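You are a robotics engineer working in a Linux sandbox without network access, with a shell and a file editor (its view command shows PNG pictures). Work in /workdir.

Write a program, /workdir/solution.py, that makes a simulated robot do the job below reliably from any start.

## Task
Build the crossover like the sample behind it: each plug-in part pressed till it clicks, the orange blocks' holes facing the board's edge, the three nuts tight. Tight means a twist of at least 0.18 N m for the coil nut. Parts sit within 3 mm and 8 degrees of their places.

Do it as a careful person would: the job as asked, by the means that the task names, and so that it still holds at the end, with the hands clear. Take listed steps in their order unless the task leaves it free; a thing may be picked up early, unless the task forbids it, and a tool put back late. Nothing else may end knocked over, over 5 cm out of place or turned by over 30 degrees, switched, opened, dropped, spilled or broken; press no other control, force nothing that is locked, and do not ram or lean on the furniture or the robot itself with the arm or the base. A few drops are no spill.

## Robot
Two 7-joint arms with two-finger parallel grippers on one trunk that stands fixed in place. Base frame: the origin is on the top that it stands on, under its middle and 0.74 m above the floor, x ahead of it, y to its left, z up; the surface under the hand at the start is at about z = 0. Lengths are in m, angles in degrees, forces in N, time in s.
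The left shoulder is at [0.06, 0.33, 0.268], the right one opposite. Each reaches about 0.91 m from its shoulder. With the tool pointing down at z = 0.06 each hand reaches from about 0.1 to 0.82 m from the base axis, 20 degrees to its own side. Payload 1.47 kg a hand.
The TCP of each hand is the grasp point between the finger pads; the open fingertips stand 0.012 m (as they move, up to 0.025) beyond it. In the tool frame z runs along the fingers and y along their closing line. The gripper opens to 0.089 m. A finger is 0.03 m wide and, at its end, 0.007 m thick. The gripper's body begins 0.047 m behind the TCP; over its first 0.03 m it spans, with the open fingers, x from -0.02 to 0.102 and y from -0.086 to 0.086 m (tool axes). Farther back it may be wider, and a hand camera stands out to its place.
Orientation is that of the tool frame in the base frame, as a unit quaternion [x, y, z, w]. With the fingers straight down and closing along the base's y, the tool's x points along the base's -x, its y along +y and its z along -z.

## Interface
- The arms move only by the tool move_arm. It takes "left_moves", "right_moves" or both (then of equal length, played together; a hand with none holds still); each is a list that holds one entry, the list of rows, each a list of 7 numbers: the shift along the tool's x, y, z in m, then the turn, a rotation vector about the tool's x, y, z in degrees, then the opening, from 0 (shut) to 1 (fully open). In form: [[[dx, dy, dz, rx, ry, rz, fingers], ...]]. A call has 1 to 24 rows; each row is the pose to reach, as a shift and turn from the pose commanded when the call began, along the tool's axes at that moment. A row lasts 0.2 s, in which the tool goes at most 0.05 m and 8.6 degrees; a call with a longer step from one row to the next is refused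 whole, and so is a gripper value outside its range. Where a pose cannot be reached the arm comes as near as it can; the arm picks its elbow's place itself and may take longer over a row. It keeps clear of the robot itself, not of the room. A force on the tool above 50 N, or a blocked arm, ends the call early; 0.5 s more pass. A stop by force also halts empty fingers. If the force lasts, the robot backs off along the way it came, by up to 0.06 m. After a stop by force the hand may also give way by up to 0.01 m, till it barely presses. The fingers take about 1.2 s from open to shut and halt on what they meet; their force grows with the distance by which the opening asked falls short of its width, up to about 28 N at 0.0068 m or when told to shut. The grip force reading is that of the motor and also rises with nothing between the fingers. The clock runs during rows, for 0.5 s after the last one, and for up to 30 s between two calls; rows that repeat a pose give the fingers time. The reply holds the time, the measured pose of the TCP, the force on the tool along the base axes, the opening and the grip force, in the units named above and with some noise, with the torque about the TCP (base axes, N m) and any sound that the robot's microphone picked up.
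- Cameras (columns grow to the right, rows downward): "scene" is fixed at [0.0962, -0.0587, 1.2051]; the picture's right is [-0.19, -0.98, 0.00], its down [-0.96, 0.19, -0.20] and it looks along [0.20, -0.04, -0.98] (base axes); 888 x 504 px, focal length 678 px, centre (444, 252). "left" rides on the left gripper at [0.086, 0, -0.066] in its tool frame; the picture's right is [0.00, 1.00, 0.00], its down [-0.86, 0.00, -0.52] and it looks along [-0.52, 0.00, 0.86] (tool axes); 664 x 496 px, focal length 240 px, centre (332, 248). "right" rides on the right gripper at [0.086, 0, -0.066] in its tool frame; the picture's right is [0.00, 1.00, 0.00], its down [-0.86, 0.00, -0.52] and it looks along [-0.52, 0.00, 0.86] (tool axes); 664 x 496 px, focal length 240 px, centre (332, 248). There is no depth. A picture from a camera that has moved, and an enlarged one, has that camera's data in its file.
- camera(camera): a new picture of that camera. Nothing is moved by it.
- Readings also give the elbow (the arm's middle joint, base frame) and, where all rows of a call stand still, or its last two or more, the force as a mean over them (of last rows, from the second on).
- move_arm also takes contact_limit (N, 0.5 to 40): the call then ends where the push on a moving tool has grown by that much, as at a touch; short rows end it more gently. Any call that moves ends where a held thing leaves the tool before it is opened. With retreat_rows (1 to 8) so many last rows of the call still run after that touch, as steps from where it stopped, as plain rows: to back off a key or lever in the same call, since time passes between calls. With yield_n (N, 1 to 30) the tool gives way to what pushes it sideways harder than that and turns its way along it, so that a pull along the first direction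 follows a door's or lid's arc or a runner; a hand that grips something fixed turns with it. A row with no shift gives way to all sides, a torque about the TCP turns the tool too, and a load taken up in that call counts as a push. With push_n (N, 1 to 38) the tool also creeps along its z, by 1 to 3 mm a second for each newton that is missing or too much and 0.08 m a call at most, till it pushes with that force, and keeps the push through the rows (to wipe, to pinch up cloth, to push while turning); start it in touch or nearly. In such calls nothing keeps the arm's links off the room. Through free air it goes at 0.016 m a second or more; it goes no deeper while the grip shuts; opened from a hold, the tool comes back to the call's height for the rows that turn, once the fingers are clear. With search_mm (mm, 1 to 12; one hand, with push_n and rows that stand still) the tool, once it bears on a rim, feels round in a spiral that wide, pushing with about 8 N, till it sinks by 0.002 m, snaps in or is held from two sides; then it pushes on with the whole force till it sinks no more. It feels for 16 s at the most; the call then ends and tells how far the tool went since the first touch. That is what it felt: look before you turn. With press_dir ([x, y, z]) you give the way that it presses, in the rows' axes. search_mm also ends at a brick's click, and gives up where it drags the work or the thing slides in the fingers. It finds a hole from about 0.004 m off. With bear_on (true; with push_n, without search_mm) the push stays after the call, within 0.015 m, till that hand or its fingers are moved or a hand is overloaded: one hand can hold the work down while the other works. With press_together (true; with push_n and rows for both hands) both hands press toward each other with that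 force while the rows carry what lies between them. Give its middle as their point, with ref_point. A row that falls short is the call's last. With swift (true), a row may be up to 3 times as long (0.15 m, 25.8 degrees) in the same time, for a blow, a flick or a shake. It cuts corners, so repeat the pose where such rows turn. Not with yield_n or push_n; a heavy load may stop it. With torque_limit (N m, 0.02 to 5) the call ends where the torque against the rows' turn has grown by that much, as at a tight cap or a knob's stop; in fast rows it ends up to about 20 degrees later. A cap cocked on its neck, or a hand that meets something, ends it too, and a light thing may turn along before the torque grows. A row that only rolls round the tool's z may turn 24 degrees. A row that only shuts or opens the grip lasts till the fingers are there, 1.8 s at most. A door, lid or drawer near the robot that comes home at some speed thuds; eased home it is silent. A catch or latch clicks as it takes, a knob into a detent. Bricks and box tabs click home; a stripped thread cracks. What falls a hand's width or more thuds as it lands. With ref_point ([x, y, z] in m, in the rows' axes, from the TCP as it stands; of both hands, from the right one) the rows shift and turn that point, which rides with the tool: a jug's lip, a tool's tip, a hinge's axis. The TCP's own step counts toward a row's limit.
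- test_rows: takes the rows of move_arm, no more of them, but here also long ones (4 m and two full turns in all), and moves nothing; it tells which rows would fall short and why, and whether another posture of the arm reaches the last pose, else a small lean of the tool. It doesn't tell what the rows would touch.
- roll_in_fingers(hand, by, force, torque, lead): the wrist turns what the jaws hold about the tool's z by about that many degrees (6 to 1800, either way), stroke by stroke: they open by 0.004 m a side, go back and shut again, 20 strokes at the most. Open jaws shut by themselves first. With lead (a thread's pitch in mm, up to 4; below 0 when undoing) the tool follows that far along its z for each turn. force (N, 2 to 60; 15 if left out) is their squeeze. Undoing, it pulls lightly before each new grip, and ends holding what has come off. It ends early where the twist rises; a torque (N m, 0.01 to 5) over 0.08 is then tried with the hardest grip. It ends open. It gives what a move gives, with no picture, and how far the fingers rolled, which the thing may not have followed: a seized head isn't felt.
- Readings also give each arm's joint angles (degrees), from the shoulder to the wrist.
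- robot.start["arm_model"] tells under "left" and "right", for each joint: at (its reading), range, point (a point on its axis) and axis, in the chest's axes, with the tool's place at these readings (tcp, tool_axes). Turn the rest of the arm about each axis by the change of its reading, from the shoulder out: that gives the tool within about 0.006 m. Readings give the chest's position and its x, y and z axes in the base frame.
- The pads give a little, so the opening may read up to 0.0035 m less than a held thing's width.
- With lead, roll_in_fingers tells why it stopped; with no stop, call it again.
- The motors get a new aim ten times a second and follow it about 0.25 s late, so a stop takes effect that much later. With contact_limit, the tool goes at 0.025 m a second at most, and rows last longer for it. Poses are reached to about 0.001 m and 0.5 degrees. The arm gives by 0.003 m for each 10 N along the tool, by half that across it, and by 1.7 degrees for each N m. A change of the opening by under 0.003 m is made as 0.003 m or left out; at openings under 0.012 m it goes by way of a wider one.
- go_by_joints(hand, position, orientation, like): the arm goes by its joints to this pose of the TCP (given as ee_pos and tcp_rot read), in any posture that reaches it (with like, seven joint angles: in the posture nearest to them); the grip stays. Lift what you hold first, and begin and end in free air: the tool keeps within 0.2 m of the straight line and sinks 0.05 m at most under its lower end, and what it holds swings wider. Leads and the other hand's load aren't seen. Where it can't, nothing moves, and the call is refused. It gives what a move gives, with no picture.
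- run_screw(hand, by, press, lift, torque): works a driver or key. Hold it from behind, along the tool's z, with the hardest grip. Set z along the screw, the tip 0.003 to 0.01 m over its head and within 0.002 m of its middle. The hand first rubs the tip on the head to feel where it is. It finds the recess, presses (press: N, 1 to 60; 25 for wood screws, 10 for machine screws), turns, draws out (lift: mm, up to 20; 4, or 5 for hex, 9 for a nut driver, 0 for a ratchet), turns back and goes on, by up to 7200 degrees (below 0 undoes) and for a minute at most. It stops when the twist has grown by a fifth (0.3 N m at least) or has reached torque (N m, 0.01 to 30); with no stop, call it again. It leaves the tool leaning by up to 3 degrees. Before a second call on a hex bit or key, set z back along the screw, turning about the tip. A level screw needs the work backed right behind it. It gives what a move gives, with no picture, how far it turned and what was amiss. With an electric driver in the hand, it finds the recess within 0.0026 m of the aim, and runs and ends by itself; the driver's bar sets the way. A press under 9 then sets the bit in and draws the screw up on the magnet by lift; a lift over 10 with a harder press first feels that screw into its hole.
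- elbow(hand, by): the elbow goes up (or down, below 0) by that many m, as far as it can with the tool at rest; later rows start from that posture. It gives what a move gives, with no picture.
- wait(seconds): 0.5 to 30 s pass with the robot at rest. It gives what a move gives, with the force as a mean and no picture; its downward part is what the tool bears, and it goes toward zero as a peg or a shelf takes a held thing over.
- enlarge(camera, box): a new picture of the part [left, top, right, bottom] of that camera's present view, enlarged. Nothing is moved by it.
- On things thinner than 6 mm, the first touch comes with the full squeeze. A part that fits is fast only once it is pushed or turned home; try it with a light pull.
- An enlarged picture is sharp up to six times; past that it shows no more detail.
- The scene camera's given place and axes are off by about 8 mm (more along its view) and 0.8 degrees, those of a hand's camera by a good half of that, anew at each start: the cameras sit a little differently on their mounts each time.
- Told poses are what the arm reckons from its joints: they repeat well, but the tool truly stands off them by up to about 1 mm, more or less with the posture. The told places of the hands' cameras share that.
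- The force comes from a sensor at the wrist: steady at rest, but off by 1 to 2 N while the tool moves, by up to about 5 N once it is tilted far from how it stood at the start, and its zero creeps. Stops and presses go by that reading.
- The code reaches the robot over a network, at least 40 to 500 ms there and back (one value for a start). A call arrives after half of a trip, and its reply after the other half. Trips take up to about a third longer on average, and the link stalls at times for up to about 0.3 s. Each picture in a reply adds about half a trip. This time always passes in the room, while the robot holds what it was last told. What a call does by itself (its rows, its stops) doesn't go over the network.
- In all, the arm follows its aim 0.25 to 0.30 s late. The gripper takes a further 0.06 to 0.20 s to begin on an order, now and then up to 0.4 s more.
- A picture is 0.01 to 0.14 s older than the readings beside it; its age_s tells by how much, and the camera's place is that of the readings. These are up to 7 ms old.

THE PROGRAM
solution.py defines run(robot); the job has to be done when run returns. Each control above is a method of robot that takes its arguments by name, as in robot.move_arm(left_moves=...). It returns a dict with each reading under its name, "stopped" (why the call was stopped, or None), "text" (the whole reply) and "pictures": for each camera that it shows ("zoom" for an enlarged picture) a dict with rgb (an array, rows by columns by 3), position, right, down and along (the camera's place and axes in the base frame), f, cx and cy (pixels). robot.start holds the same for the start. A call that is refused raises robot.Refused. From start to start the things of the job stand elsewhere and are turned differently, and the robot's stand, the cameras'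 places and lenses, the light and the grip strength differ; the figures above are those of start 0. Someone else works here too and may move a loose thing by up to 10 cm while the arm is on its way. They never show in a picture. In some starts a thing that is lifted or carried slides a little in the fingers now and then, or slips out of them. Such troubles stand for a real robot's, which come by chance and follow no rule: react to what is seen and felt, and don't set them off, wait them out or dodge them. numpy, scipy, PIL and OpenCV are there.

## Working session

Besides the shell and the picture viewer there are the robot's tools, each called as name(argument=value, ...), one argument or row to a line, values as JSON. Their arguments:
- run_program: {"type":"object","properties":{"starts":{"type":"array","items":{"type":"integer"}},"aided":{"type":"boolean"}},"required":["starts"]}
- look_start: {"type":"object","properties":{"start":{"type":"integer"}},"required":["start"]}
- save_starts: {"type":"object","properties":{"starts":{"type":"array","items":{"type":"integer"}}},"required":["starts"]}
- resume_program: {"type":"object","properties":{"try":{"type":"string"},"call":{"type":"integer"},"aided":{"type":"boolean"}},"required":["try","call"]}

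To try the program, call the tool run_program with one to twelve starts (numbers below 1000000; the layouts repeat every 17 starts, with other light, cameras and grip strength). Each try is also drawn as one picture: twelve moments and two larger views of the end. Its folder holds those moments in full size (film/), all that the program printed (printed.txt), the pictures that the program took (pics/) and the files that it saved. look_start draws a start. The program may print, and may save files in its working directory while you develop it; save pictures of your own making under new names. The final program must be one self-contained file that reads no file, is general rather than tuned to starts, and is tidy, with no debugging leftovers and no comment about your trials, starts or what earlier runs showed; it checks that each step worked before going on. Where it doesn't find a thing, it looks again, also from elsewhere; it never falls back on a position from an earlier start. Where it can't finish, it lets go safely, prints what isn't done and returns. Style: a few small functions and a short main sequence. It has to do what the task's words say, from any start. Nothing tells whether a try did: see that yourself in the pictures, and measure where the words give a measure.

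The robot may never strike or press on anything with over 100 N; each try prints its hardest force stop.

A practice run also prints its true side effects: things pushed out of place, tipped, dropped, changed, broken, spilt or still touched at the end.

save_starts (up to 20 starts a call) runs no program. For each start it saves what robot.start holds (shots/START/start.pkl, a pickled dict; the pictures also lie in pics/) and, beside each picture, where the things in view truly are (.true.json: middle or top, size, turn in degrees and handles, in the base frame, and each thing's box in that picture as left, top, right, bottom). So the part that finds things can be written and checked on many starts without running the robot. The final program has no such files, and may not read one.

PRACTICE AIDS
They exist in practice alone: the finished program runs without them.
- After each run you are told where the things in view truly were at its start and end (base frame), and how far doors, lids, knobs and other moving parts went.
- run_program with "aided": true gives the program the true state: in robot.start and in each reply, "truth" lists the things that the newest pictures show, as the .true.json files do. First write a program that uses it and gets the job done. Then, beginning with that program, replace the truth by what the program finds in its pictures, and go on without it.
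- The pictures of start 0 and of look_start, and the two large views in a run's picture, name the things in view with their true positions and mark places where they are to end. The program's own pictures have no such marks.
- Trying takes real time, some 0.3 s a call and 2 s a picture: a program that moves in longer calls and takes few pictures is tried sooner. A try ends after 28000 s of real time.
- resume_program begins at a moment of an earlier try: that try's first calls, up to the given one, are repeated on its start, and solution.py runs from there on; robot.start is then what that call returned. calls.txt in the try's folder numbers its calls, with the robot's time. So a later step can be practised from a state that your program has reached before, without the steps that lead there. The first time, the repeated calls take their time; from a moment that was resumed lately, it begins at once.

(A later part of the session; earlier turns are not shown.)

View /workdir/view/scenes0.png

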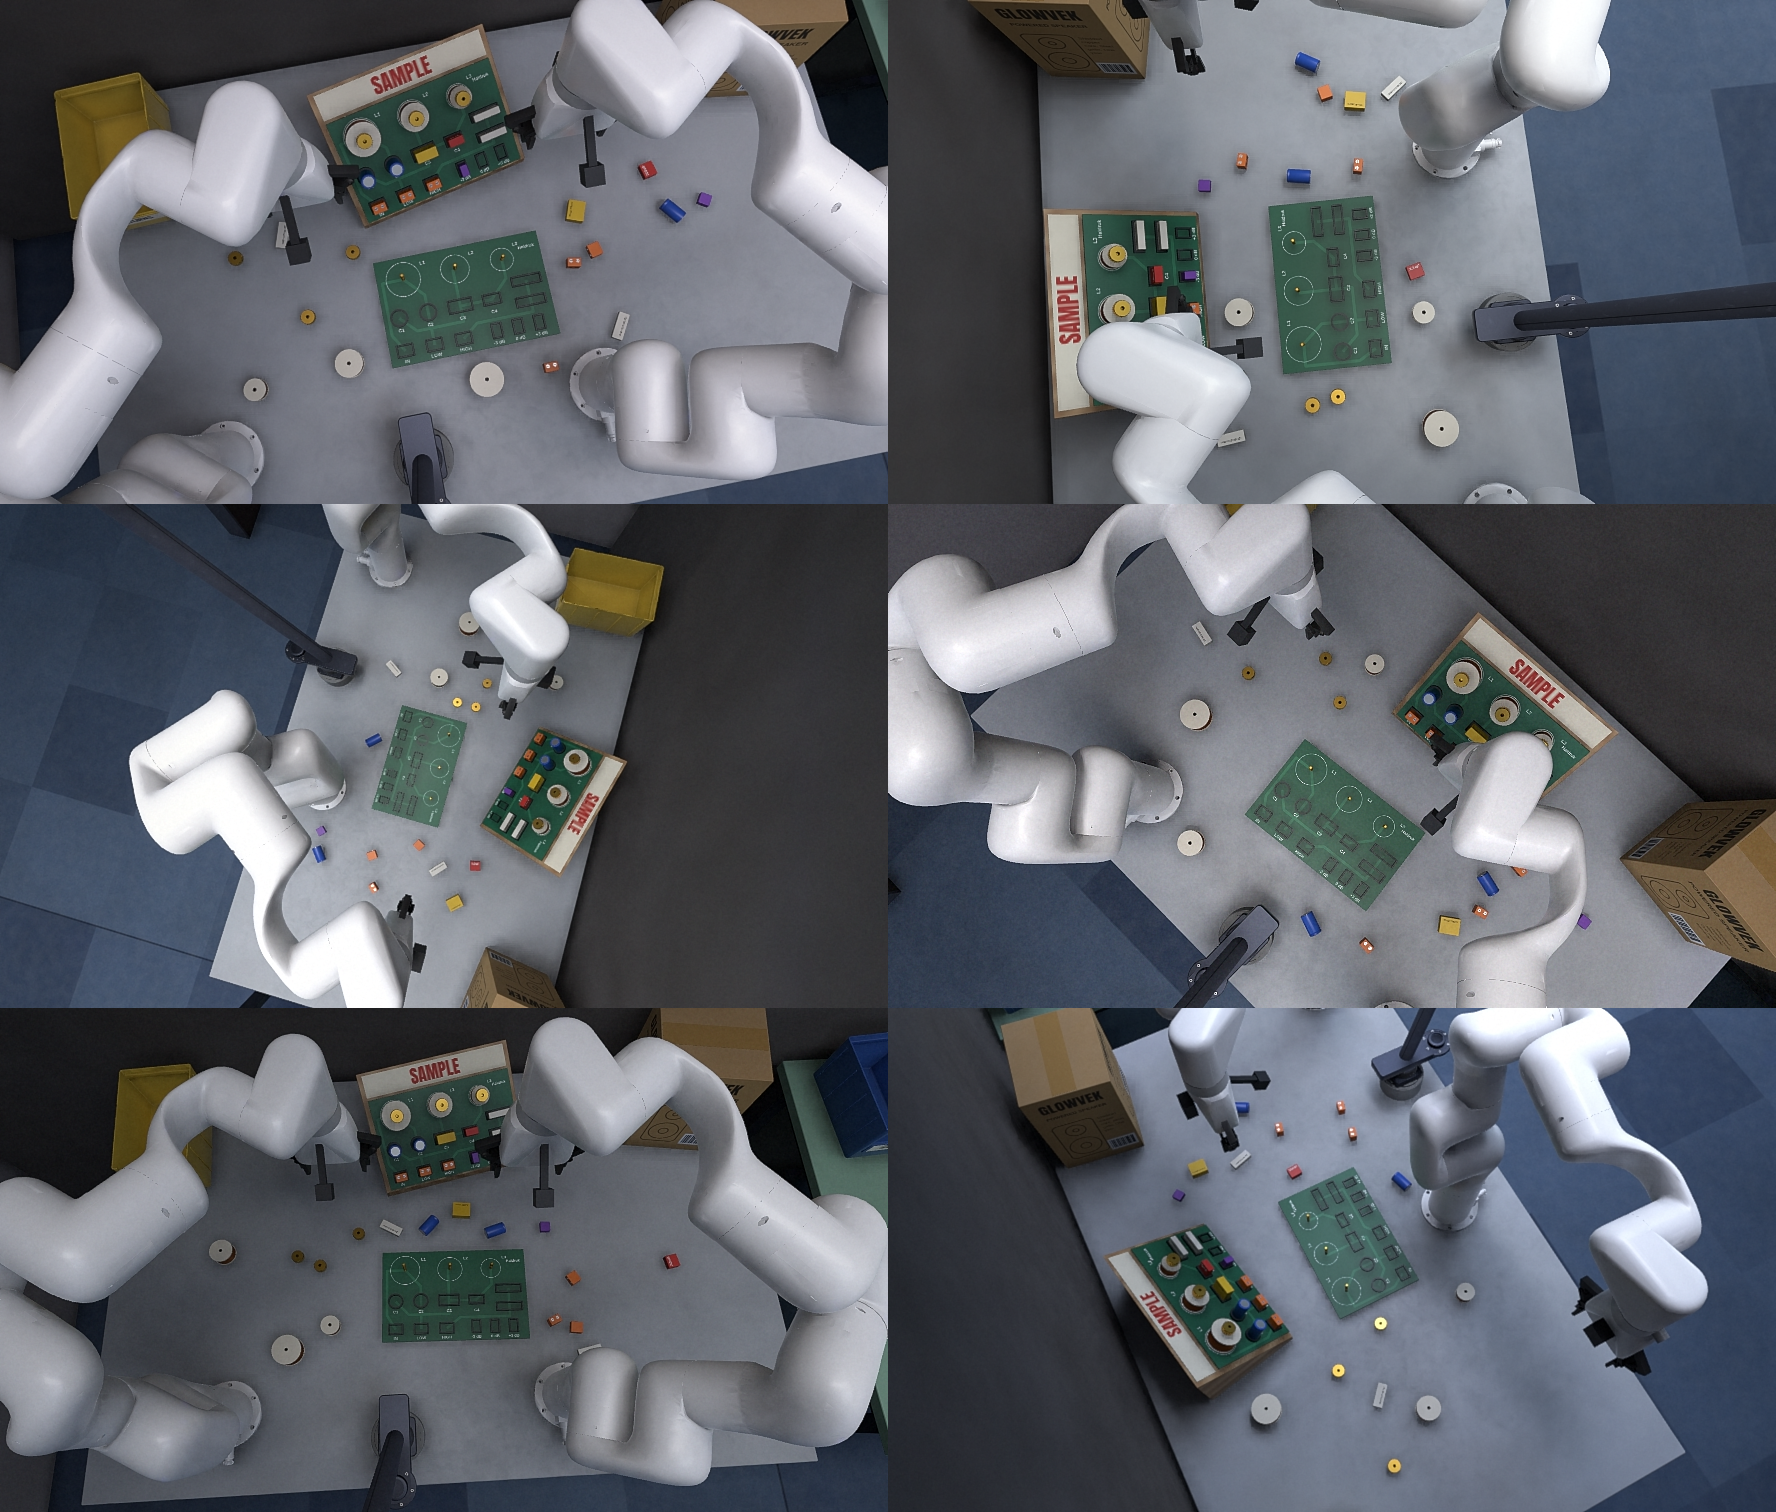

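View /workdir/view/scenes1.png

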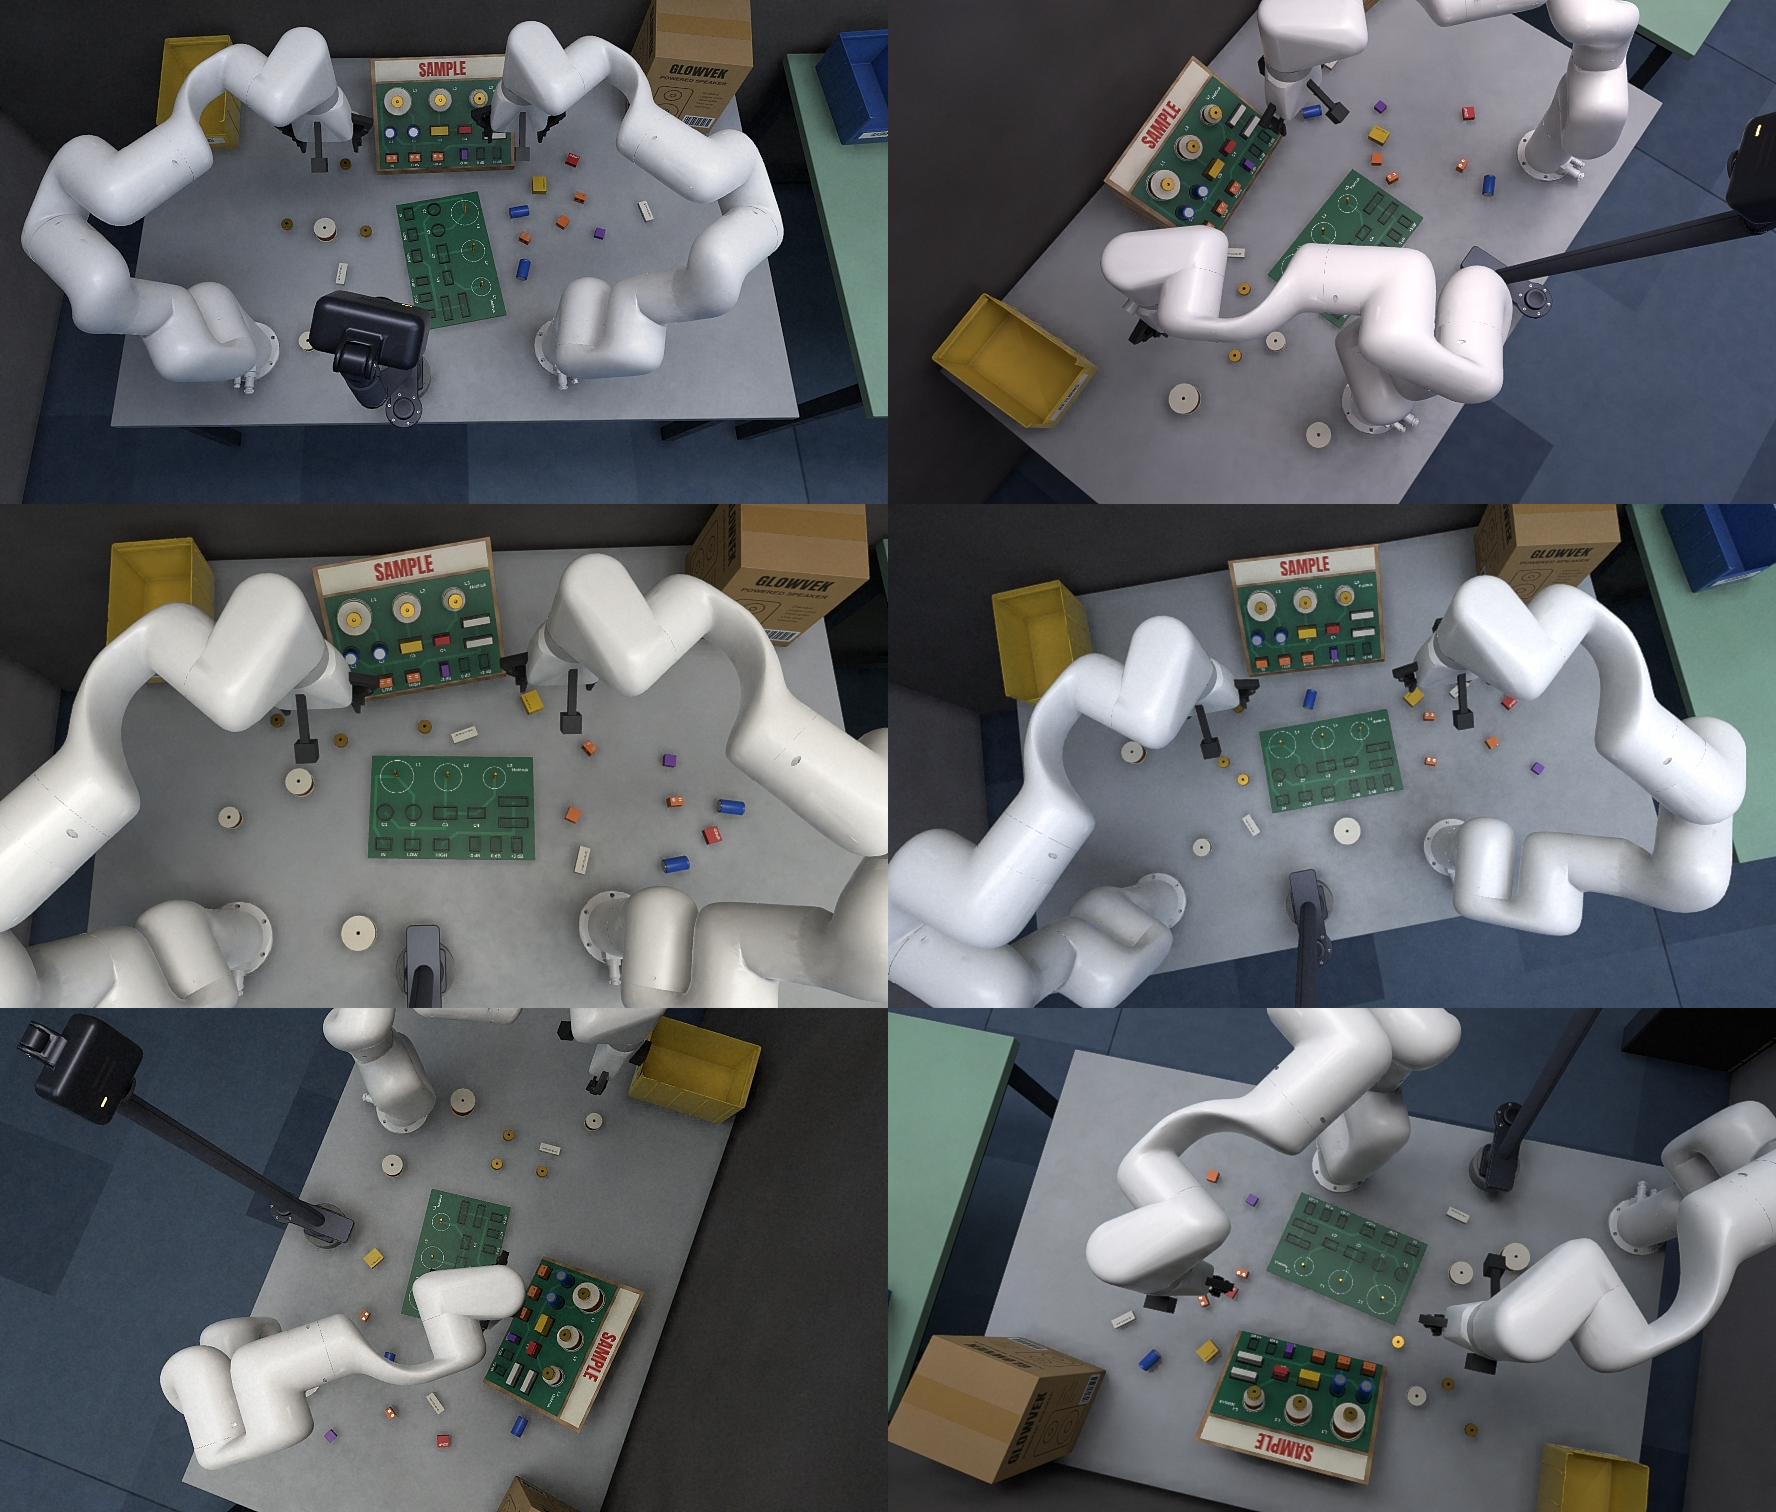

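View /workdir/view/scenes2.png

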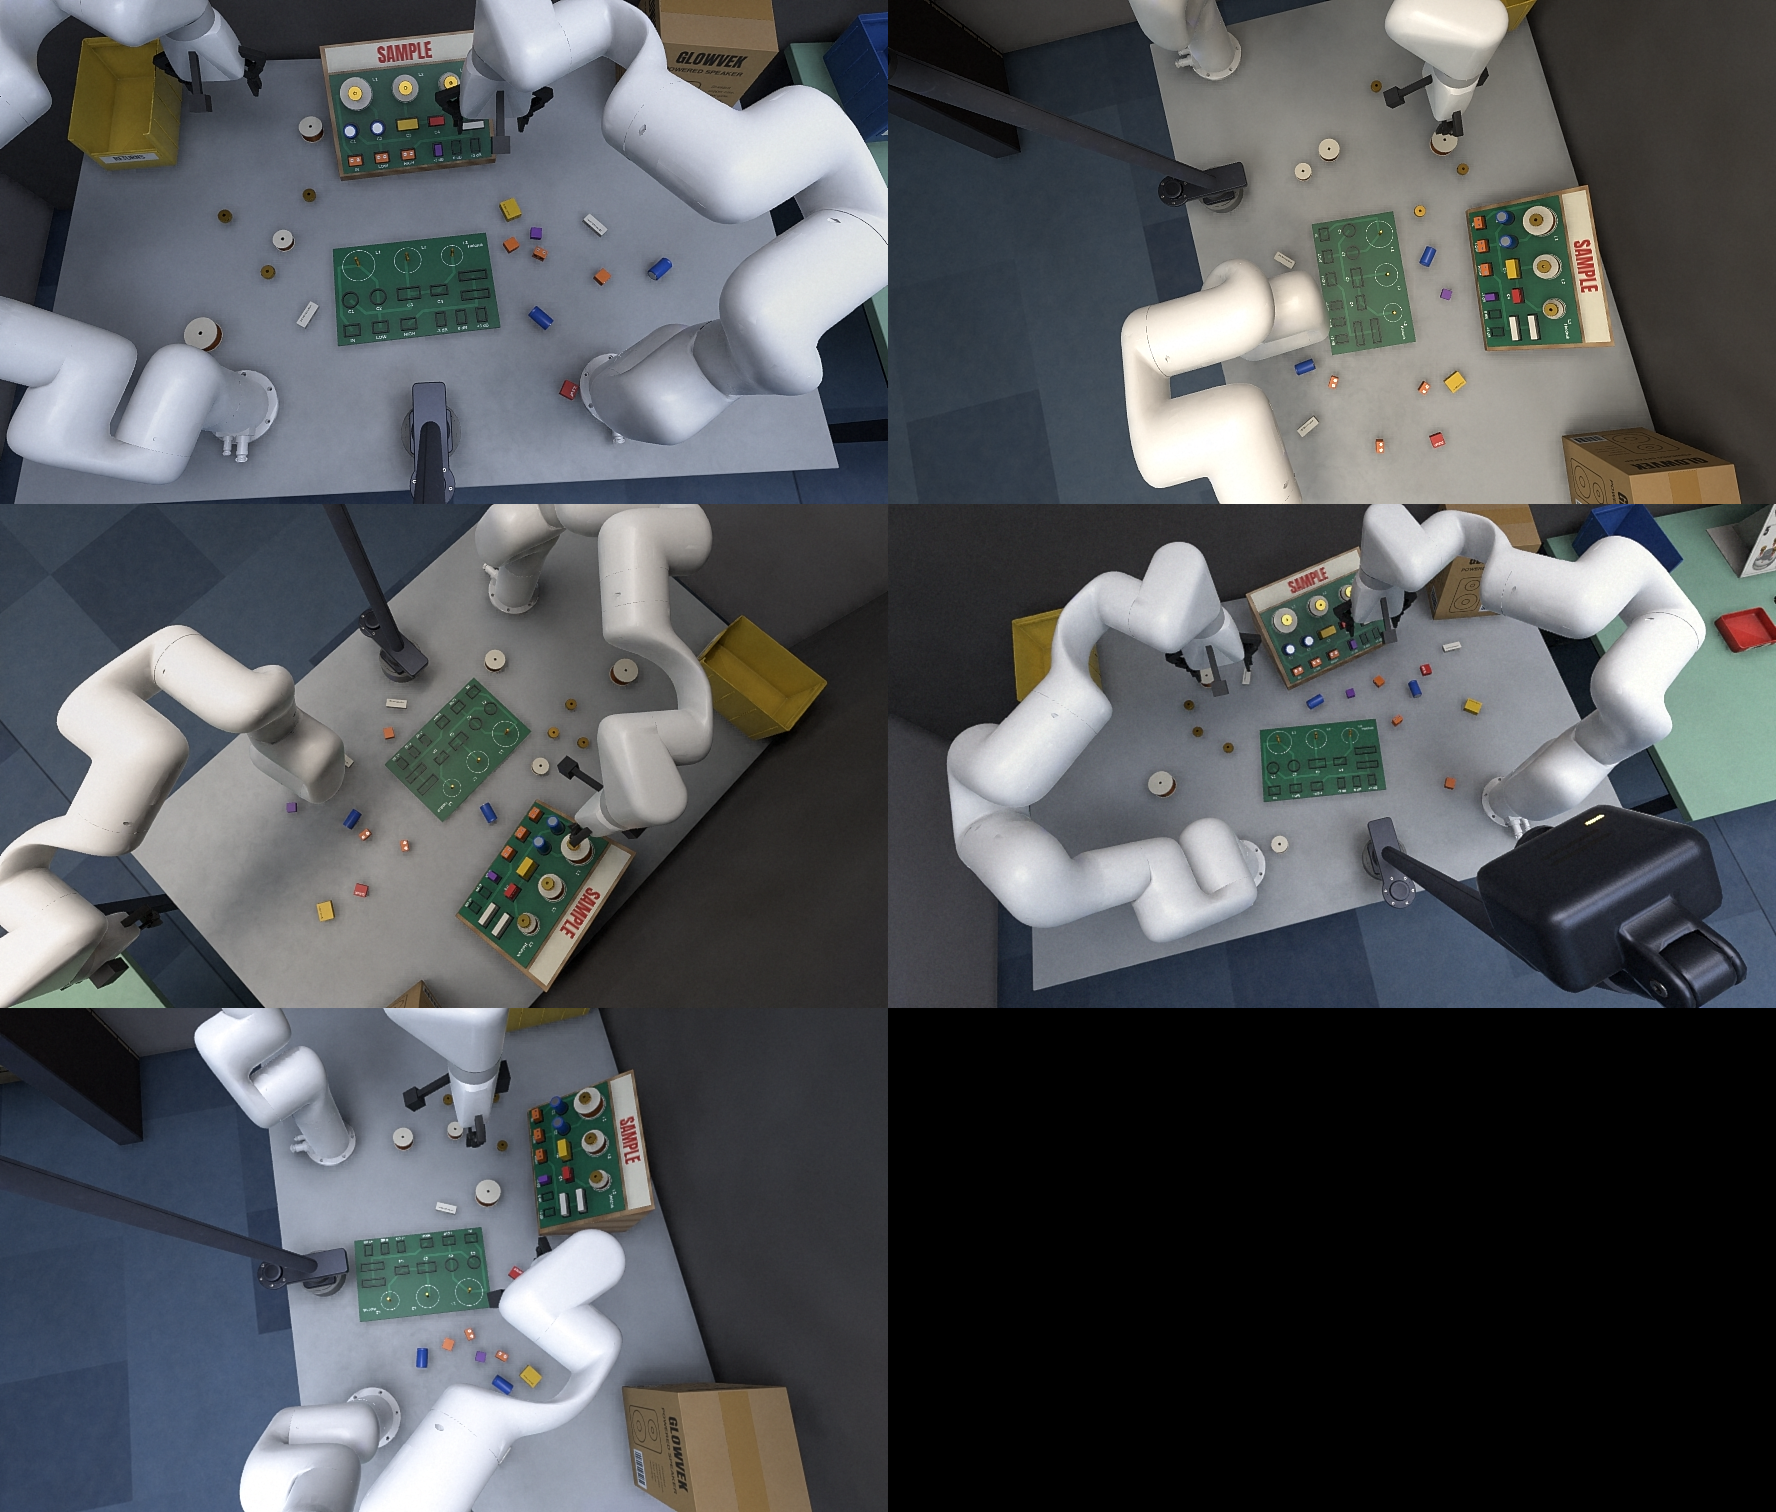

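```bash
cd /workdir; cat > solution.py <<'E'
import numpy as np, time, os, pickle
from scipy.spatial.transform import Rotation as Rot

def frame(yaw, tilt=0):
    return Rot.from_euler('z', yaw, degrees=True) * Rot.from_quat([0,1,0,0]) * Rot.from_euler('y', tilt, degrees=True)

class H:
    def __init__(s, robot, name):
        s.r=robot; s.n=name; s.p=np.array(robot.start[name+'_ee_pos']); s.R=Rot.from_quat(robot.start[name+'_tcp_rot']); s.g=1
    def go(s,p,R,g=None,**kw):
        p=np.array(p,float)
        if g is not None: s.g=g
        d=s.R.inv().apply(p-s.p); w=(s.R.inv()*R).as_rotvec(degrees=True)
        n=int(max(np.linalg.norm(d)/0.045,np.linalg.norm(w)/8))+1
        rows=[[*(d*k/n),*(w*k/n),s.g] for k in range(1,n+1)]
        t=time.time()
        o=s.r.move_arm(**{s.n+'_moves':[[list(map(float,r)) for r in rows]]},**kw)
        print('move',time.time()-t,list(o.keys()),list(o['pictures'].keys()));print(o['text'])
        s.p=p;s.R=R
        return o

def run(robot):
    print(os.getcwd(), os.listdir('.'), os.path.exists('/workdir/dev'), [a for a in dir(robot) if a[0]!='_'])
    print(robot.start.get('truth'))
    L=H(robot,'left');R=H(robot,'right')
    def zoom(c,box):
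        t=time.time();o=robot.enlarge(camera=c,box=box);print('zoom',time.time()-t,o['text'],{k:{a:(b if a!='rgb' else b.shape) for a,b in v.items()} for k,v in o['pictures'].items()})
    R.go([0.30,-0.2,0.2],frame(0,0))
    t=time.time();o=robot.camera(camera='right');print(time.time()-t,o['text'],o.get('truth'))
    R.go([0.28,-0.12,0.15],frame(0,30))
    robot.camera(camera='right')
    zoom('right',[166,124,498,372])
    zoom('right',[277,207,387,289])
    R.go([0.30,-0.35,0.08],frame(0,0))
    robot.camera(camera='right')
    zoom('right',[220,60,440,220])
    R.go([0.40,-0.50,0.08],frame(0,0))
    robot.camera(camera='right')
    zoom('right',[220,60,440,220])
    print(robot.test_rows(right_moves=[[[0,0,0,0,0,180,1]]]))
E
```

```text
(no output)
```

run_program(
  starts=[0],
  aided=true,
)

```text
start 0: the program ran to its end; ended at 8 s after 13 calls; force stops 0; side effects: none; picture: runs/003_start0/film.png
truly, at the start (base frame, m): crossover board middle [0.253, -0.121, 0.026], turned -89.0 degrees; large coil middle [0.107, -0.129, 0.016], turned -177.0 degrees; medium coil middle [0.178, 0.098, 0.014], turned 33.0 degrees; small coil middle [0.165, 0.265, 0.011], turned 178.0 degrees; coil nut middle [0.372, 0.061, 0.009], turned -75.0 degrees; coil nut middle [0.272, 0.158, 0.009], turned -109.0 degrees; coil nut middle [0.401, 0.27, 0.009], turned -167.0 degrees; round capacitor middle [0.339, -0.521, 0.013], turned 37.0 degrees; film capacitor middle [0.371, -0.349, 0.009], turned 159.0 degrees; film capacitor middle [0.423, -0.497, 0.007], turned -168.0 degrees; power resistor middle [0.153, -0.379, 0.006], turned -31.0 degrees; power resistor middle [0.429, 0.182, 0.006], turned -16.0 degrees; terminal block middle [0.107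, -0.243, 0.011], turned -88.0 degrees; terminal block middle [0.278, -0.323, 0.011], turned -101.0 degrees; terminal block middle [0.295, -0.366, 0.008], turned -167.0 degrees; level link middle [0.349, -0.585, 0.007], turned -33.0 degrees
truly, at the end (base frame, m): crossover board middle [0.253, -0.121, 0.026], turned -89.0 degrees; large coil middle [0.107, -0.129, 0.016], turned -177.0 degrees; medium coil middle [0.178, 0.098, 0.014], turned 33.0 degrees; small coil middle [0.165, 0.265, 0.011], turned 178.0 degrees; coil nut middle [0.372, 0.061, 0.009], turned -75.0 degrees; coil nut middle [0.272, 0.158, 0.009], turned -109.0 degrees; coil nut middle [0.401, 0.27, 0.009], turned -167.0 degrees; round capacitor middle [0.339, -0.521, 0.013], turned 37.0 degrees; film capacitor middle [0.371, -0.349, 0.009], turned 159.0 degrees; film capacitor middle [0.423, -0.497, 0.007], turned -168.0 degrees; power resistor middle [0.153, -0.379, 0.006], turned -31.0 degrees; power resistor middle [0.429, 0.182, 0.006], turned -16.0 degrees; terminal block middle [0.107, -0.243, 0.011], turned -88.0 degrees; terminal block middle [0.278, -0.323, 0.011], turned -101.0 degrees; terminal block middle [0.295, -0.366, 0.008], turned -167.0 degrees; level link middle [0.349, -0.585, 0.007], turned -33.0 degrees
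0.8539]), 'f': 723.4, 'cx': 338.0, 'cy': 574.0, 'age_s': 0.028, 'rgb': (496, 664, 3)}}
{'stopped': None, 'text': 'every row is in reach', 'every row is in reach': '', 'truth': [{'name': 'crossover board', 'centre': [0.253, -0.121, 0.026], 'size': [0.3, 0.19, 0.052], 'yaw': -89.0, 'tilt': 0, 'foot_top_z': [0.0, 0.052]}, {'name': 'large coil', 'centre': [0.107, -0.129, 0.016], 'size': [0.058, 0.058, 0.032], 'yaw': -177.0, 'tilt': 0, 'foot_top_z': [0.0, 0.032]}, {'name': 'medium coil', 'centre': [0.178, 0.098, 0.014], 'size': [0.048, 0.048, 0.027], 'yaw': 33.0, 'tilt': 0, 'foot_top_z': [0.0, 0.027]}, {'name': 'small coil', 'centre': [0.165, 0.265, 0.011], 'size': [0.038, 0.038, 0.022], 'yaw': 178.0, 'tilt': 0, 'foot_top_z': [0.0, 0.022]}, {'name': 'coil nut', 'centre': [0.372, 0.061, 0.009], 'size': [0.026, 0.026, 0.017], 'yaw': -75.0, 'tilt': 0, 'foot_top_z': [0.0, 0.017]}, {'name': 'coil nut', 'centre': [0.272, 0.158, 0.009], 'size': [0.026, 0.026, 0.017], 'yaw': -109.0, 'tilt': 0, 'foot_top_z': [0.0, 0.017]}, {'name': 'coil nut', 'centre': [0.401, 0.27, 0.009], 'size': [0.026, 0.026, 0.017], 'yaw': -167.0, 'tilt': 0, 'foot_top_z': [0.0, 0.017]}, {'name': 'round capacitor', 'centre': [0.339, -0.521, 0.013], 'size': [0.025, 0.025, 0.042], 'yaw': 37.0, 'tilt': 90, 'foot_top_z': [0.0, 0.025]}, {'name': 'film capacitor', 'centre': [0.371, -0.349, 0.009], 'size': [0.038, 0.018, 0.031], 'yaw': 159.0, 'tilt': 90, 'foot_top_z': [0.0, 0.018]}, {'name': 'film capacitor', 'centre': [0.423, -0.497, 0.007], 'size': [0.027, 0.014, 0.025], 'yaw': -168.0, 'tilt': 90, 'foot_top_z': [0.0, 0.014]}, {'name': 'power resistor', 'centre': [0.153, -0.379, 0.006], 'size': [0.048, 0.012, 0.019], 'yaw': -31.0, 'tilt': 90, 'foot_top_z': [0.0, 0.012]}, {'name': 'power resistor', 'centre': [0.429, 0.182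, 0.006], 'size': [0.048, 0.012, 0.019], 'yaw': -16.0, 'tilt': 90, 'foot_top_z': [0.0, 0.012]}, {'name': 'terminal block', 'centre': [0.107, -0.243, 0.011], 'size': [0.024, 0.016, 0.022], 'yaw': -88.0, 'tilt': 0, 'foot_top_z': [0.0, 0.022]}, {'name': 'terminal block', 'centre': [0.278, -0.323, 0.011], 'size': [0.024, 0.016, 0.022], 'yaw': -101.0, 'tilt': 0, 'foot_top_z': [0.0, 0.022]}, {'name': 'terminal block', 'centre': [0.295, -0.366, 0.008], 'size': [0.024, 0.016, 0.022], 'yaw': -167.0, 'tilt': 90, 'foot_top_z': [0.0, 0.016]}, {'name': 'level link', 'centre': [0.349, -0.585, 0.007], 'size': [0.013, 0.021, 0.021], 'yaw': -33.0, 'tilt': 90, 'foot_top_z': [0.0, 0.013]}], 'pictures': {}}
```

```bash
cd /workdir; ls -R runs/003_start0 | head -70; cut -c1-420 runs/003_start0/printed.txt | head -60; cat runs/003_start0/calls.txt | cut -c1-200
```

```text
runs/003_start0:
calls.txt
film
film.png
pics
printed.txt
solution.py

runs/003_start0/film:
00_0s.png
01_0s.png
02_0s.png
03_6s.png
04_6s.png
05_6s.png
06_6s.png
07_6s.png
08_6s.png
09_8s.png
10_8s.png
11_8s.png

runs/003_start0/pics:
000_left.json
000_left.png
000_right.json
000_right.png
000_scene.json
000_scene.png
002_right.json
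002_right.png
004_right.json
004_right.png
005_zoom.json
005_zoom.png
006_zoom.json
006_zoom.png
009_right.json
009_right.png
010_zoom.json
010_zoom.png
012_right.json
012_right.png
013_zoom.json
013_zoom.png
/workdir/runs/003_start0 ['.link', 'solution.py', 'printed.txt', 'pics'] True ['Refused', 'start']
[{'name': 'crossover board', 'centre': [0.253, -0.121, 0.026], 'size': [0.3, 0.19, 0.052], 'yaw': -89.0, 'tilt': 0, 'foot_top_z': [0.0, 0.052]}, {'name': 'large coil', 'centre': [0.107, -0.129, 0.016], 'size': [0.058, 0.058, 0.032], 'yaw': -177.0, 'tilt': 0, 'foot_top_z': [0.0, 0.032]}, {'name': 'medium coil', 'centre': [0.178, 0.098, 0.014], 'size': [0.048, 0.048, 0.027], 'yaw': 33.0, 'tilt': 0, 'foot_top_z': [0.0, 
move 0.8026432991027832 ['stopped', 'text', 'clock', 'left_ee_pos', 'left_tcp_rot', 'left_contact_force', 'left_torque', 'left_grip_width', 'left_gripper_force', 'left_joint angles', 'left_elbow', 'right_ee_pos', 'right_tcp_rot', 'right_contact_force', 'right_torque', 'right_grip_width', 'right_gripper_force', 'right_joint angles', 'right_elbow', "right joints allow a turn about the tool's z of", 'chest position', 'c
clock: 1.6
left_ee_pos: [0.3823, 0.0828, 0.3353]
left_tcp_rot: [0.001, 1.0, 0.0, 0.0]
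left_contact_force: [-0.1, 0.0, 0.2]
left_torque: [0.01, 0.0, 0.0]
left_grip_width: 0.0889
left_gripper_force: 0.2
left_joint angles: [37.1, -14.1, 0.3, 114.0, 0.1, 80.1, -142.7]
left_elbow: [0.044, 0.342, 0.565]
right_ee_pos: [0.2998, -0.1999, 0.2]
right_tcp_rot: [0.002, 1.0, -0.002, 0.001]
right_contact_force: [-0.4, -0.5, 0.0]
right_torque: [0.05, -0.06, 0.01]
right_grip_width: 0.0889
right_gripper_force: 0.2
right_joint angles: [75.0, -51.3, -39.5, 153.4, -31.4, 73.3, -122.1]
right_elbow: [0.0401, -0.5351, 0.4831]
right joints allow a turn about the tool's z of: [360.0, -90.0]
chest position: [0.0002, -0.0, 0.2682]
chest axes: [[1.0, 0.0, 0.0], [0.0, 1.0, 0.0], [0.0, 0.0, 1.0]]
0.7807369232177734 taken [{'name': 'crossover board', 'centre': [0.253, -0.121, 0.026], 'size': [0.3, 0.19, 0.052], 'yaw': -89.0, 'tilt': 0, 'foot_top_z': [0.0, 0.052]}, {'name': 'large coil', 'centre': [0.107, -0.129, 0.016], 'size': [0.058, 0.058, 0.032], 'yaw': -177.0, 'tilt': 0, 'foot_top_z': [0.0, 0.032]}, {'name': 'medium coil', 'centre': [0.178, 0.098, 0.014], 'size': [0.048, 0.048, 0.027], 'yaw': 33.0, 'tilt'
move 0.8026020526885986 ['stopped', 'text', 'clock', 'left_ee_pos', 'left_tcp_rot', 'left_contact_force', 'left_torque', 'left_grip_width', 'left_gripper_force', 'left_joint angles', 'left_elbow', 'right_ee_pos', 'right_tcp_rot', 'right_contact_force', 'right_torque', 'right_grip_width', 'right_gripper_force', 'right_joint angles', 'right_elbow', "right joints allow a turn about the tool's z of", 'chest position', 'c
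clock: 3.2
left_ee_pos: [0.3824, 0.0829, 0.3354]
left_tcp_rot: [0.001, 1.0, 0.0, 0.0]
left_contact_force: [0.1, 0.1, 0.2]
left_torque: [-0.01, 0.02, -0.01]
left_grip_width: 0.0889
left_gripper_force: 0.0
left_joint angles: [37.1, -14.1, 0.3, 114.1, 0.1, 80.1, -142.7]
left_elbow: [0.044, 0.342, 0.565]
right_ee_pos: [0.2802, -0.1198, 0.1498]
right_tcp_rot: [0.002, 0.966, -0.003, -0.259]
right_contact_force: [0.2, 0.2, 0.3]
right_torque: [-0.04, -0.03, 0.0]
right_grip_width: 0.0889
right_gripper_force: 0.1
right_joint angles: [109.8, -20.9, -74.3, 136.5, -1.3, 73.3, -138.3]
right_elbow: [0.1379, -0.3988, 0.547]
right joints allow a turn about the tool's z of: [320.0, -90.0]
chest position: [0.0002, -0.0, 0.2682]
chest axes: [[1.0, 0.0, 0.0], [0.0, 1.0, 0.0], [0.0, 0.0, 1.0]]
zoom 0.6979384422302246 2.00 times; it has an f, cx and cy of its own {'zoom': {'position': array([ 0.2378, -0.1192,  0.2502]), 'right': array([ 1.9e-03,  1.0e+00, -5.0e-04]), 'down': array([ 0.9997, -0.0018,  0.023 ]), 'along': array([ 2.300e-02, -6.000e-04, -9.998e-01]), 'f': 479.3, 'cx': 332.0, 'cy': 248.0, 'age_s': 0.038, 'rgb': (496, 664, 3)}}
zoom 0.6333580017089844 6.04 times; it has an f, cx and cy of its own {'zoom': {'position': array([ 0.2377, -0.1193,  0.2502]), 'right': array([ 2.1e-03,  1.0e+00, -1.0e-04]), 'down': array([ 0.9997, -0.002 ,  0.0232]), 'along': array([ 2.320e-02, -2.000e-04, -9.997e-01]), 'f': 1446.7, 'cx': 332.0, 'cy': 248.0, 'age_s': 0.028, 'rgb': (496, 664, 3)}}
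move 0.8905854225158691 ['stopped', 'text', 'clock', 'left_ee_pos', 'left_tcp_rot', 'left_contact_force', 'left_torque', 'left_grip_width', 'left_gripper_force', 'left_joint angles', 'left_elbow', 'right_ee_pos', 'right_tcp_rot', 'right_contact_force', 'right_torque', 'right_grip_width', 'right_gripper_force', 'right_joint angles', 'right_elbow', "right joints allow a turn about the tool's z of", 'chest position', 'c
clock: 5.7
left_ee_pos: [0.3824, 0.0829, 0.3353]
left_tcp_rot: [0.001, 1.0, 0.0, -0.001]
left_contact_force: [0.0, -0.2, 0.2]
left_torque: [0.04, 0.0, -0.01]
left_grip_width: 0.0889
left_gripper_force: 0.0
left_joint angles: [37.1, -14.1, 0.3, 114.1, 0.1, 80.1, -142.7]
left_elbow: [0.044, 0.342, 0.565]
right_ee_pos: [0.2993, -0.3497, 0.08]
right_tcp_rot: [-0.001, 1.0, 0.003, 0.001]
right_contact_force: [0.2, 0.2, 0.0]
1 1.6 s move_arm
2 1.7 s camera
3 3.2 s move_arm
4 3.4 s camera
5 3.6 s enlarge
6 3.8 s enlarge
7 5.7 s move_arm
8 5.8 s camera
9 6.0 s enlarge
10 7.7 s move_arm
11 7.8 s camera
12 8.0 s enlarge
13 8.2 s test_rows
```

```bash
cd /workdir; cat > dev/tile.py <<'E'
import sys,cv2,numpy as np
# usage: tile.py out cols scale files...
out,cols,scale=sys.argv[1],int(sys.argv[2]),float(sys.argv[3])
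ims=[]
for f in sys.argv[4:]:
    a=cv2.imread(f); a=cv2.resize(a,(int(664*scale),int(496*scale)) if a.shape[1]!=888 else (int(664*scale),int(664*scale*504/888)),interpolation=cv2.INTER_AREA)
    b=np.zeros((int(496*scale),int(664*scale),3),np.uint8); b[:a.shape[0],:a.shape[1]]=a
    cv2.putText(b,f.split('/')[-1][:-4],(3,14),0,0.45,(0,255,255),1); ims.append(b)
while len(ims)%cols: ims.append(ims[0]*0)
cv2.imwrite(out,np.vstack([np.hstack(ims[i:i+cols]) for i in range(0,len(ims),cols)]))
E
P=runs/003_start0/pics; python3 dev/tile.py view/a.png 2 1 $P/004_right.png $P/005_zoom.png $P/006_zoom.png $P/009_right.png $P/010_zoom.png $P/013_zoom.png
```

```text
(no output)
```

View /workdir/view/a.png

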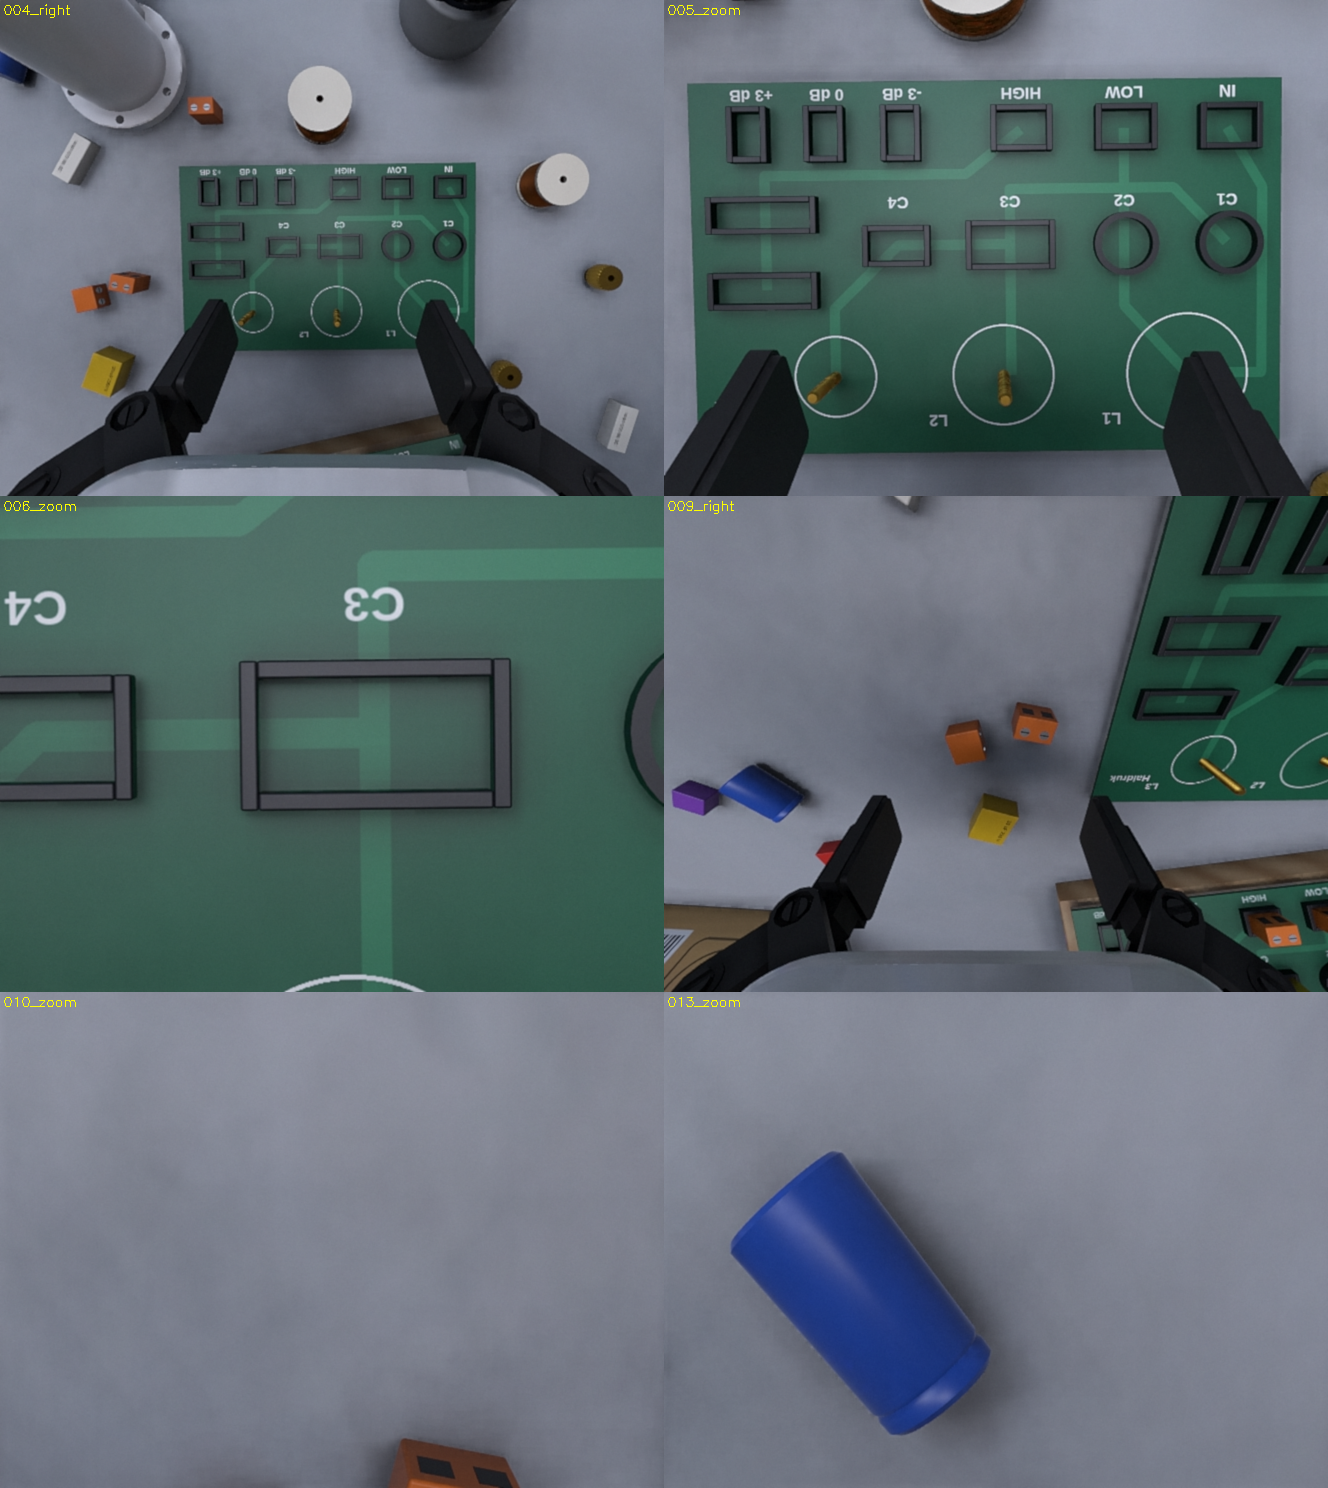

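```bash
cd /workdir; cat > dev/lib0.py <<'E'
import numpy as np, time, os, pickle
from scipy.spatial.transform import Rotation as Rot
CAMP=np.array([0.086,0,-0.066]); CAMZ=np.array([-0.5183,0,0.8553])
def frame(yaw, tilt=0):
    return Rot.from_euler('z', yaw, degrees=True) * Rot.from_quat([0,1,0,0]) * Rot.from_euler('y', tilt, degrees=True)
class H:
    def __init__(s, robot, name):
        s.r=robot; s.n=name; s.p=np.array(robot.start[name+'_ee_pos']); s.R=Rot.from_quat(robot.start[name+'_tcp_rot']); s.g=1
    def go(s,p,R,g=None,v=0.045,extra=0,**kw):
        p=np.array(p,float)
        if g is not None: s.g=g
        while 1:
            d=s.R.inv().apply(p-s.p); w=(s.R.inv()*R).as_rotvec(degrees=True)
            n=int(max(np.linalg.norm(d)/v,np.linalg.norm(w)/8))+1
            m=min(n,24)
            rows=[[*(d*k/n),*(w*k/n),s.g] for k in range(1,m+1)]
            rows+=[rows[-1]]*min(extra,24-m)
            o=s.r.move_arm(**{s.n+'_moves':[[list(map(float,r)) for r in rows]]},**kw)
            s.p=s.p+s.R.apply(d*m/n); s.R=s.R*Rot.from_rotvec(w*m/n,degrees=True)
            if m==n or o['stopped']: break
        s.o=o
        e=np.linalg.norm(np.array(o[s.n+'_ee_pos'])-p)
        if o['stopped'] or e>0.004 or kw.get('push_n'):
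            print('  !',s.n,o['stopped'],round(e,4),o[s.n+'_ee_pos'],o[s.n+'_joint angles'], s.odd(o))
            s.p=np.array(o[s.n+'_ee_pos']); s.R=Rot.from_quat(o[s.n+'_tcp_rot'])
        return o
    def odd(s,o):
        return [l for l in o['text'].split('\n') if not l.startswith(('left_','right_','chest','clock'))]
    def lookat(s,t,yaw,tilt,dist=0.2,span=0.09):
        R=frame(yaw,tilt); t=np.array(t,float)
        s.go(t-R.apply(CAMZ)*dist-R.apply(CAMP),R)
        h=span/2/dist*239.7
        return s.r.enlarge(camera=s.n,box=[int(332-h),int(248-h*.747),int(332+h),int(248+h*.747)])
E
cat > solution.py <<'E'
import sys; sys.path.insert(0,'/workdir/dev')
from lib0 import *
def run(robot):
    L=H(robot,'left');R=H(robot,'right')
    L.go([0.35,0.35,0.33],frame(0))
    T=[[0.339,-0.521,0.013],[0.371,-0.349,0.009],[0.423,-0.497,0.007],[0.349,-0.585,0.007],[0.286,-0.345,0.01]]
    for yaw in (-80,0,90,180):
        for t in T:
            R.lookat(t,yaw,-12,0.21,0.09)
        R.go(R.p*[1,1,0]+[0,0,0.2],R.R)
        if yaw<180: R.go([0.4,-0.4,0.2],frame(yaw+45))
E
```

```text
(no output)
```

run_program(
  starts=[0],
)

```text
start 0: the program ran to its end; ended at 43 s after 48 calls; force stops 0; side effects: none; picture: runs/004_start0/film.png
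truly, at the start (base frame, m): crossover board middle [0.253, -0.121, 0.026], turned -89.0 degrees; large coil middle [0.107, -0.129, 0.016], turned -177.0 degrees; medium coil middle [0.178, 0.098, 0.014], turned 33.0 degrees; small coil middle [0.165, 0.265, 0.011], turned 178.0 degrees; coil nut middle [0.372, 0.061, 0.009], turned -75.0 degrees; coil nut middle [0.272, 0.158, 0.009], turned -109.0 degrees; coil nut middle [0.401, 0.27, 0.009], turned -167.0 degrees; round capacitor middle [0.339, -0.521, 0.013], turned 37.0 degrees; film capacitor middle [0.371, -0.349, 0.009], turned 159.0 degrees; film capacitor middle [0.423, -0.497, 0.007], turned -168.0 degrees; power resistor middle [0.153, -0.379, 0.006], turned -31.0 degrees; power resistor middle [0.429, 0.182, 0.006], turned -16.0 degrees; terminal block middle [0.107, -0.243, 0.011], turned -88.0 degrees; terminal block middle [0.278, -0.323, 0.011], turned -101.0 degrees; terminal block middle [0.295, -0.366, 0.008], turned -167.0 degrees; level link middle [0.349, -0.585, 0.007], turned -33.0 degrees
truly, at the end (base frame, m): crossover board middle [0.253, -0.121, 0.026], turned -89.0 degrees; large coil middle [0.107, -0.129, 0.016], turned -177.0 degrees; medium coil middle [0.178, 0.098, 0.014], turned 33.0 degrees; small coil middle [0.165, 0.265, 0.011], turned 178.0 degrees; coil nut middle [0.372, 0.061, 0.009], turned -75.0 degrees; coil nut middle [0.272, 0.158, 0.009], turned -109.0 degrees; coil nut middle [0.401, 0.27, 0.009], turned -167.0 degrees; round capacitor middle [0.339, -0.521, 0.013], turned 37.0 degrees; film capacitor middle [0.371, -0.349, 0.009], turned 159.0 degrees; film capacitor middle [0.423, -0.497, 0.007], turned -168.0 degrees; power resistor middle [0.153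, -0.379, 0.006], turned -31.0 degrees; power resistor middle [0.429, 0.182, 0.006], turned -16.0 degrees; terminal block middle [0.107, -0.243, 0.011], turned -88.0 degrees; terminal block middle [0.278, -0.323, 0.011], turned -101.0 degrees; terminal block middle [0.295, -0.366, 0.008], turned -167.0 degrees; level link middle [0.349, -0.585, 0.007], turned -33.0 degrees
, 134.5, -77.2, 138.0, -175.4] ['right hand out of reach, approached as far as the arm can: row 1 (row 1: joint 2, 7 at its end (1 is at the shoulder); short by 0.04 m and 7.0 degrees)', "right joints allow a turn about the tool's z of: [360.0, 0.0]"]
  ! right None 0.1345 [0.3939, -0.4077, 0.195] [102.5, -115.4, -46.1, 134.7, -77.0, 138.0, -175.3] ['right hand out of reach, approached as far as the arm can: row 1 (row 1: joint 2, 7 at its end (1 is at the shoulder); short by 0.021 m and 7.0 degrees)', "right joints allow a turn about the tool's z of: [360.0, 0.0]"]
  ! right None 0.0093 [0.393, -0.4061, 0.2001] [104.2, -115.8, -44.5, 134.2, -76.5, 139.4, -175.2] ['right hand out of reach, approached as far as the arm can: row 1 (row 1: joint 2, 7 at its end (1 is at the shoulder); short by 0.001 m and 7.0 degrees)', "right joints allow a turn about the tool's z of: [360.0, 0.0]"]
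  ! right None 0.1405 [0.3931, -0.4063, 0.2001] [104.2, -115.7, -44.5, 134.1, -76.5, 139.4, -175.2] ['right hand out of reach, approached as far as the arm can: row 1 (row 1: joint 2, 7 at its end (1 is at the shoulder); short by 0.009 m and 7.0 degrees)', "right joints allow a turn about the tool's z of: [360.0, 0.0]"]
  ! right None 0.1045 [0.3932, -0.4053, 0.2001] [104.4, -115.6, -44.6, 134.1, -76.5, 139.4, -175.5] ['right hand out of reach, approached as far as the arm can: row 1 (row 1: joint 2, 7 at its end (1 is at the shoulder); short by 0.006 m and 7.0 degrees)', "right joints allow a turn about the tool's z of: [360.0, 0.0]"]
  ! right None 0.149 [0.3926, -0.404, 0.2013] [104.5, -115.3, -44.5, 134.0, -76.1, 139.4, -175.5] ['right hand out of reach, approached as far as the arm can: row 1 (row 1: joint 2, 7 at its end (1 is at the shoulder); short by 0.009 m and 7.0 degrees)', "right joints allow a turn about the tool's z of: [360.0, 0.0]"]
  ! right None 0.2011 [0.3928, -0.4042, 0.2013] [105.1, -115.8, -44.1, 133.9, -76.3, 140.0, -175.3] ['right hand out of reach, approached as far as the arm can: row 1 (row 1: joint 2, 7 at its end (1 is at the shoulder); short by 0.012 m and 7.0 degrees)', "right joints allow a turn about the tool's z of: [360.0, 0.0]"]
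  ! right None 0.119 [0.3919, -0.403, 0.2012] [105.1, -115.8, -44.1, 134.0, -76.1, 140.0, -175.5] ['right hand out of reach, approached as far as the arm can: row 1 (row 1: joint 2, 7 at its end (1 is at the shoulder); short by 0.007 m and 7.0 degrees)', "right joints allow a turn about the tool's z of: [360.0, 0.0]"]
```

```bash
cd /workdir; P=runs/004_start0/pics; python3 dev/tile.py view/a.png 5 0.55 $(ls $P/*zoom.png | head -15)
```

```text
(no output)
```

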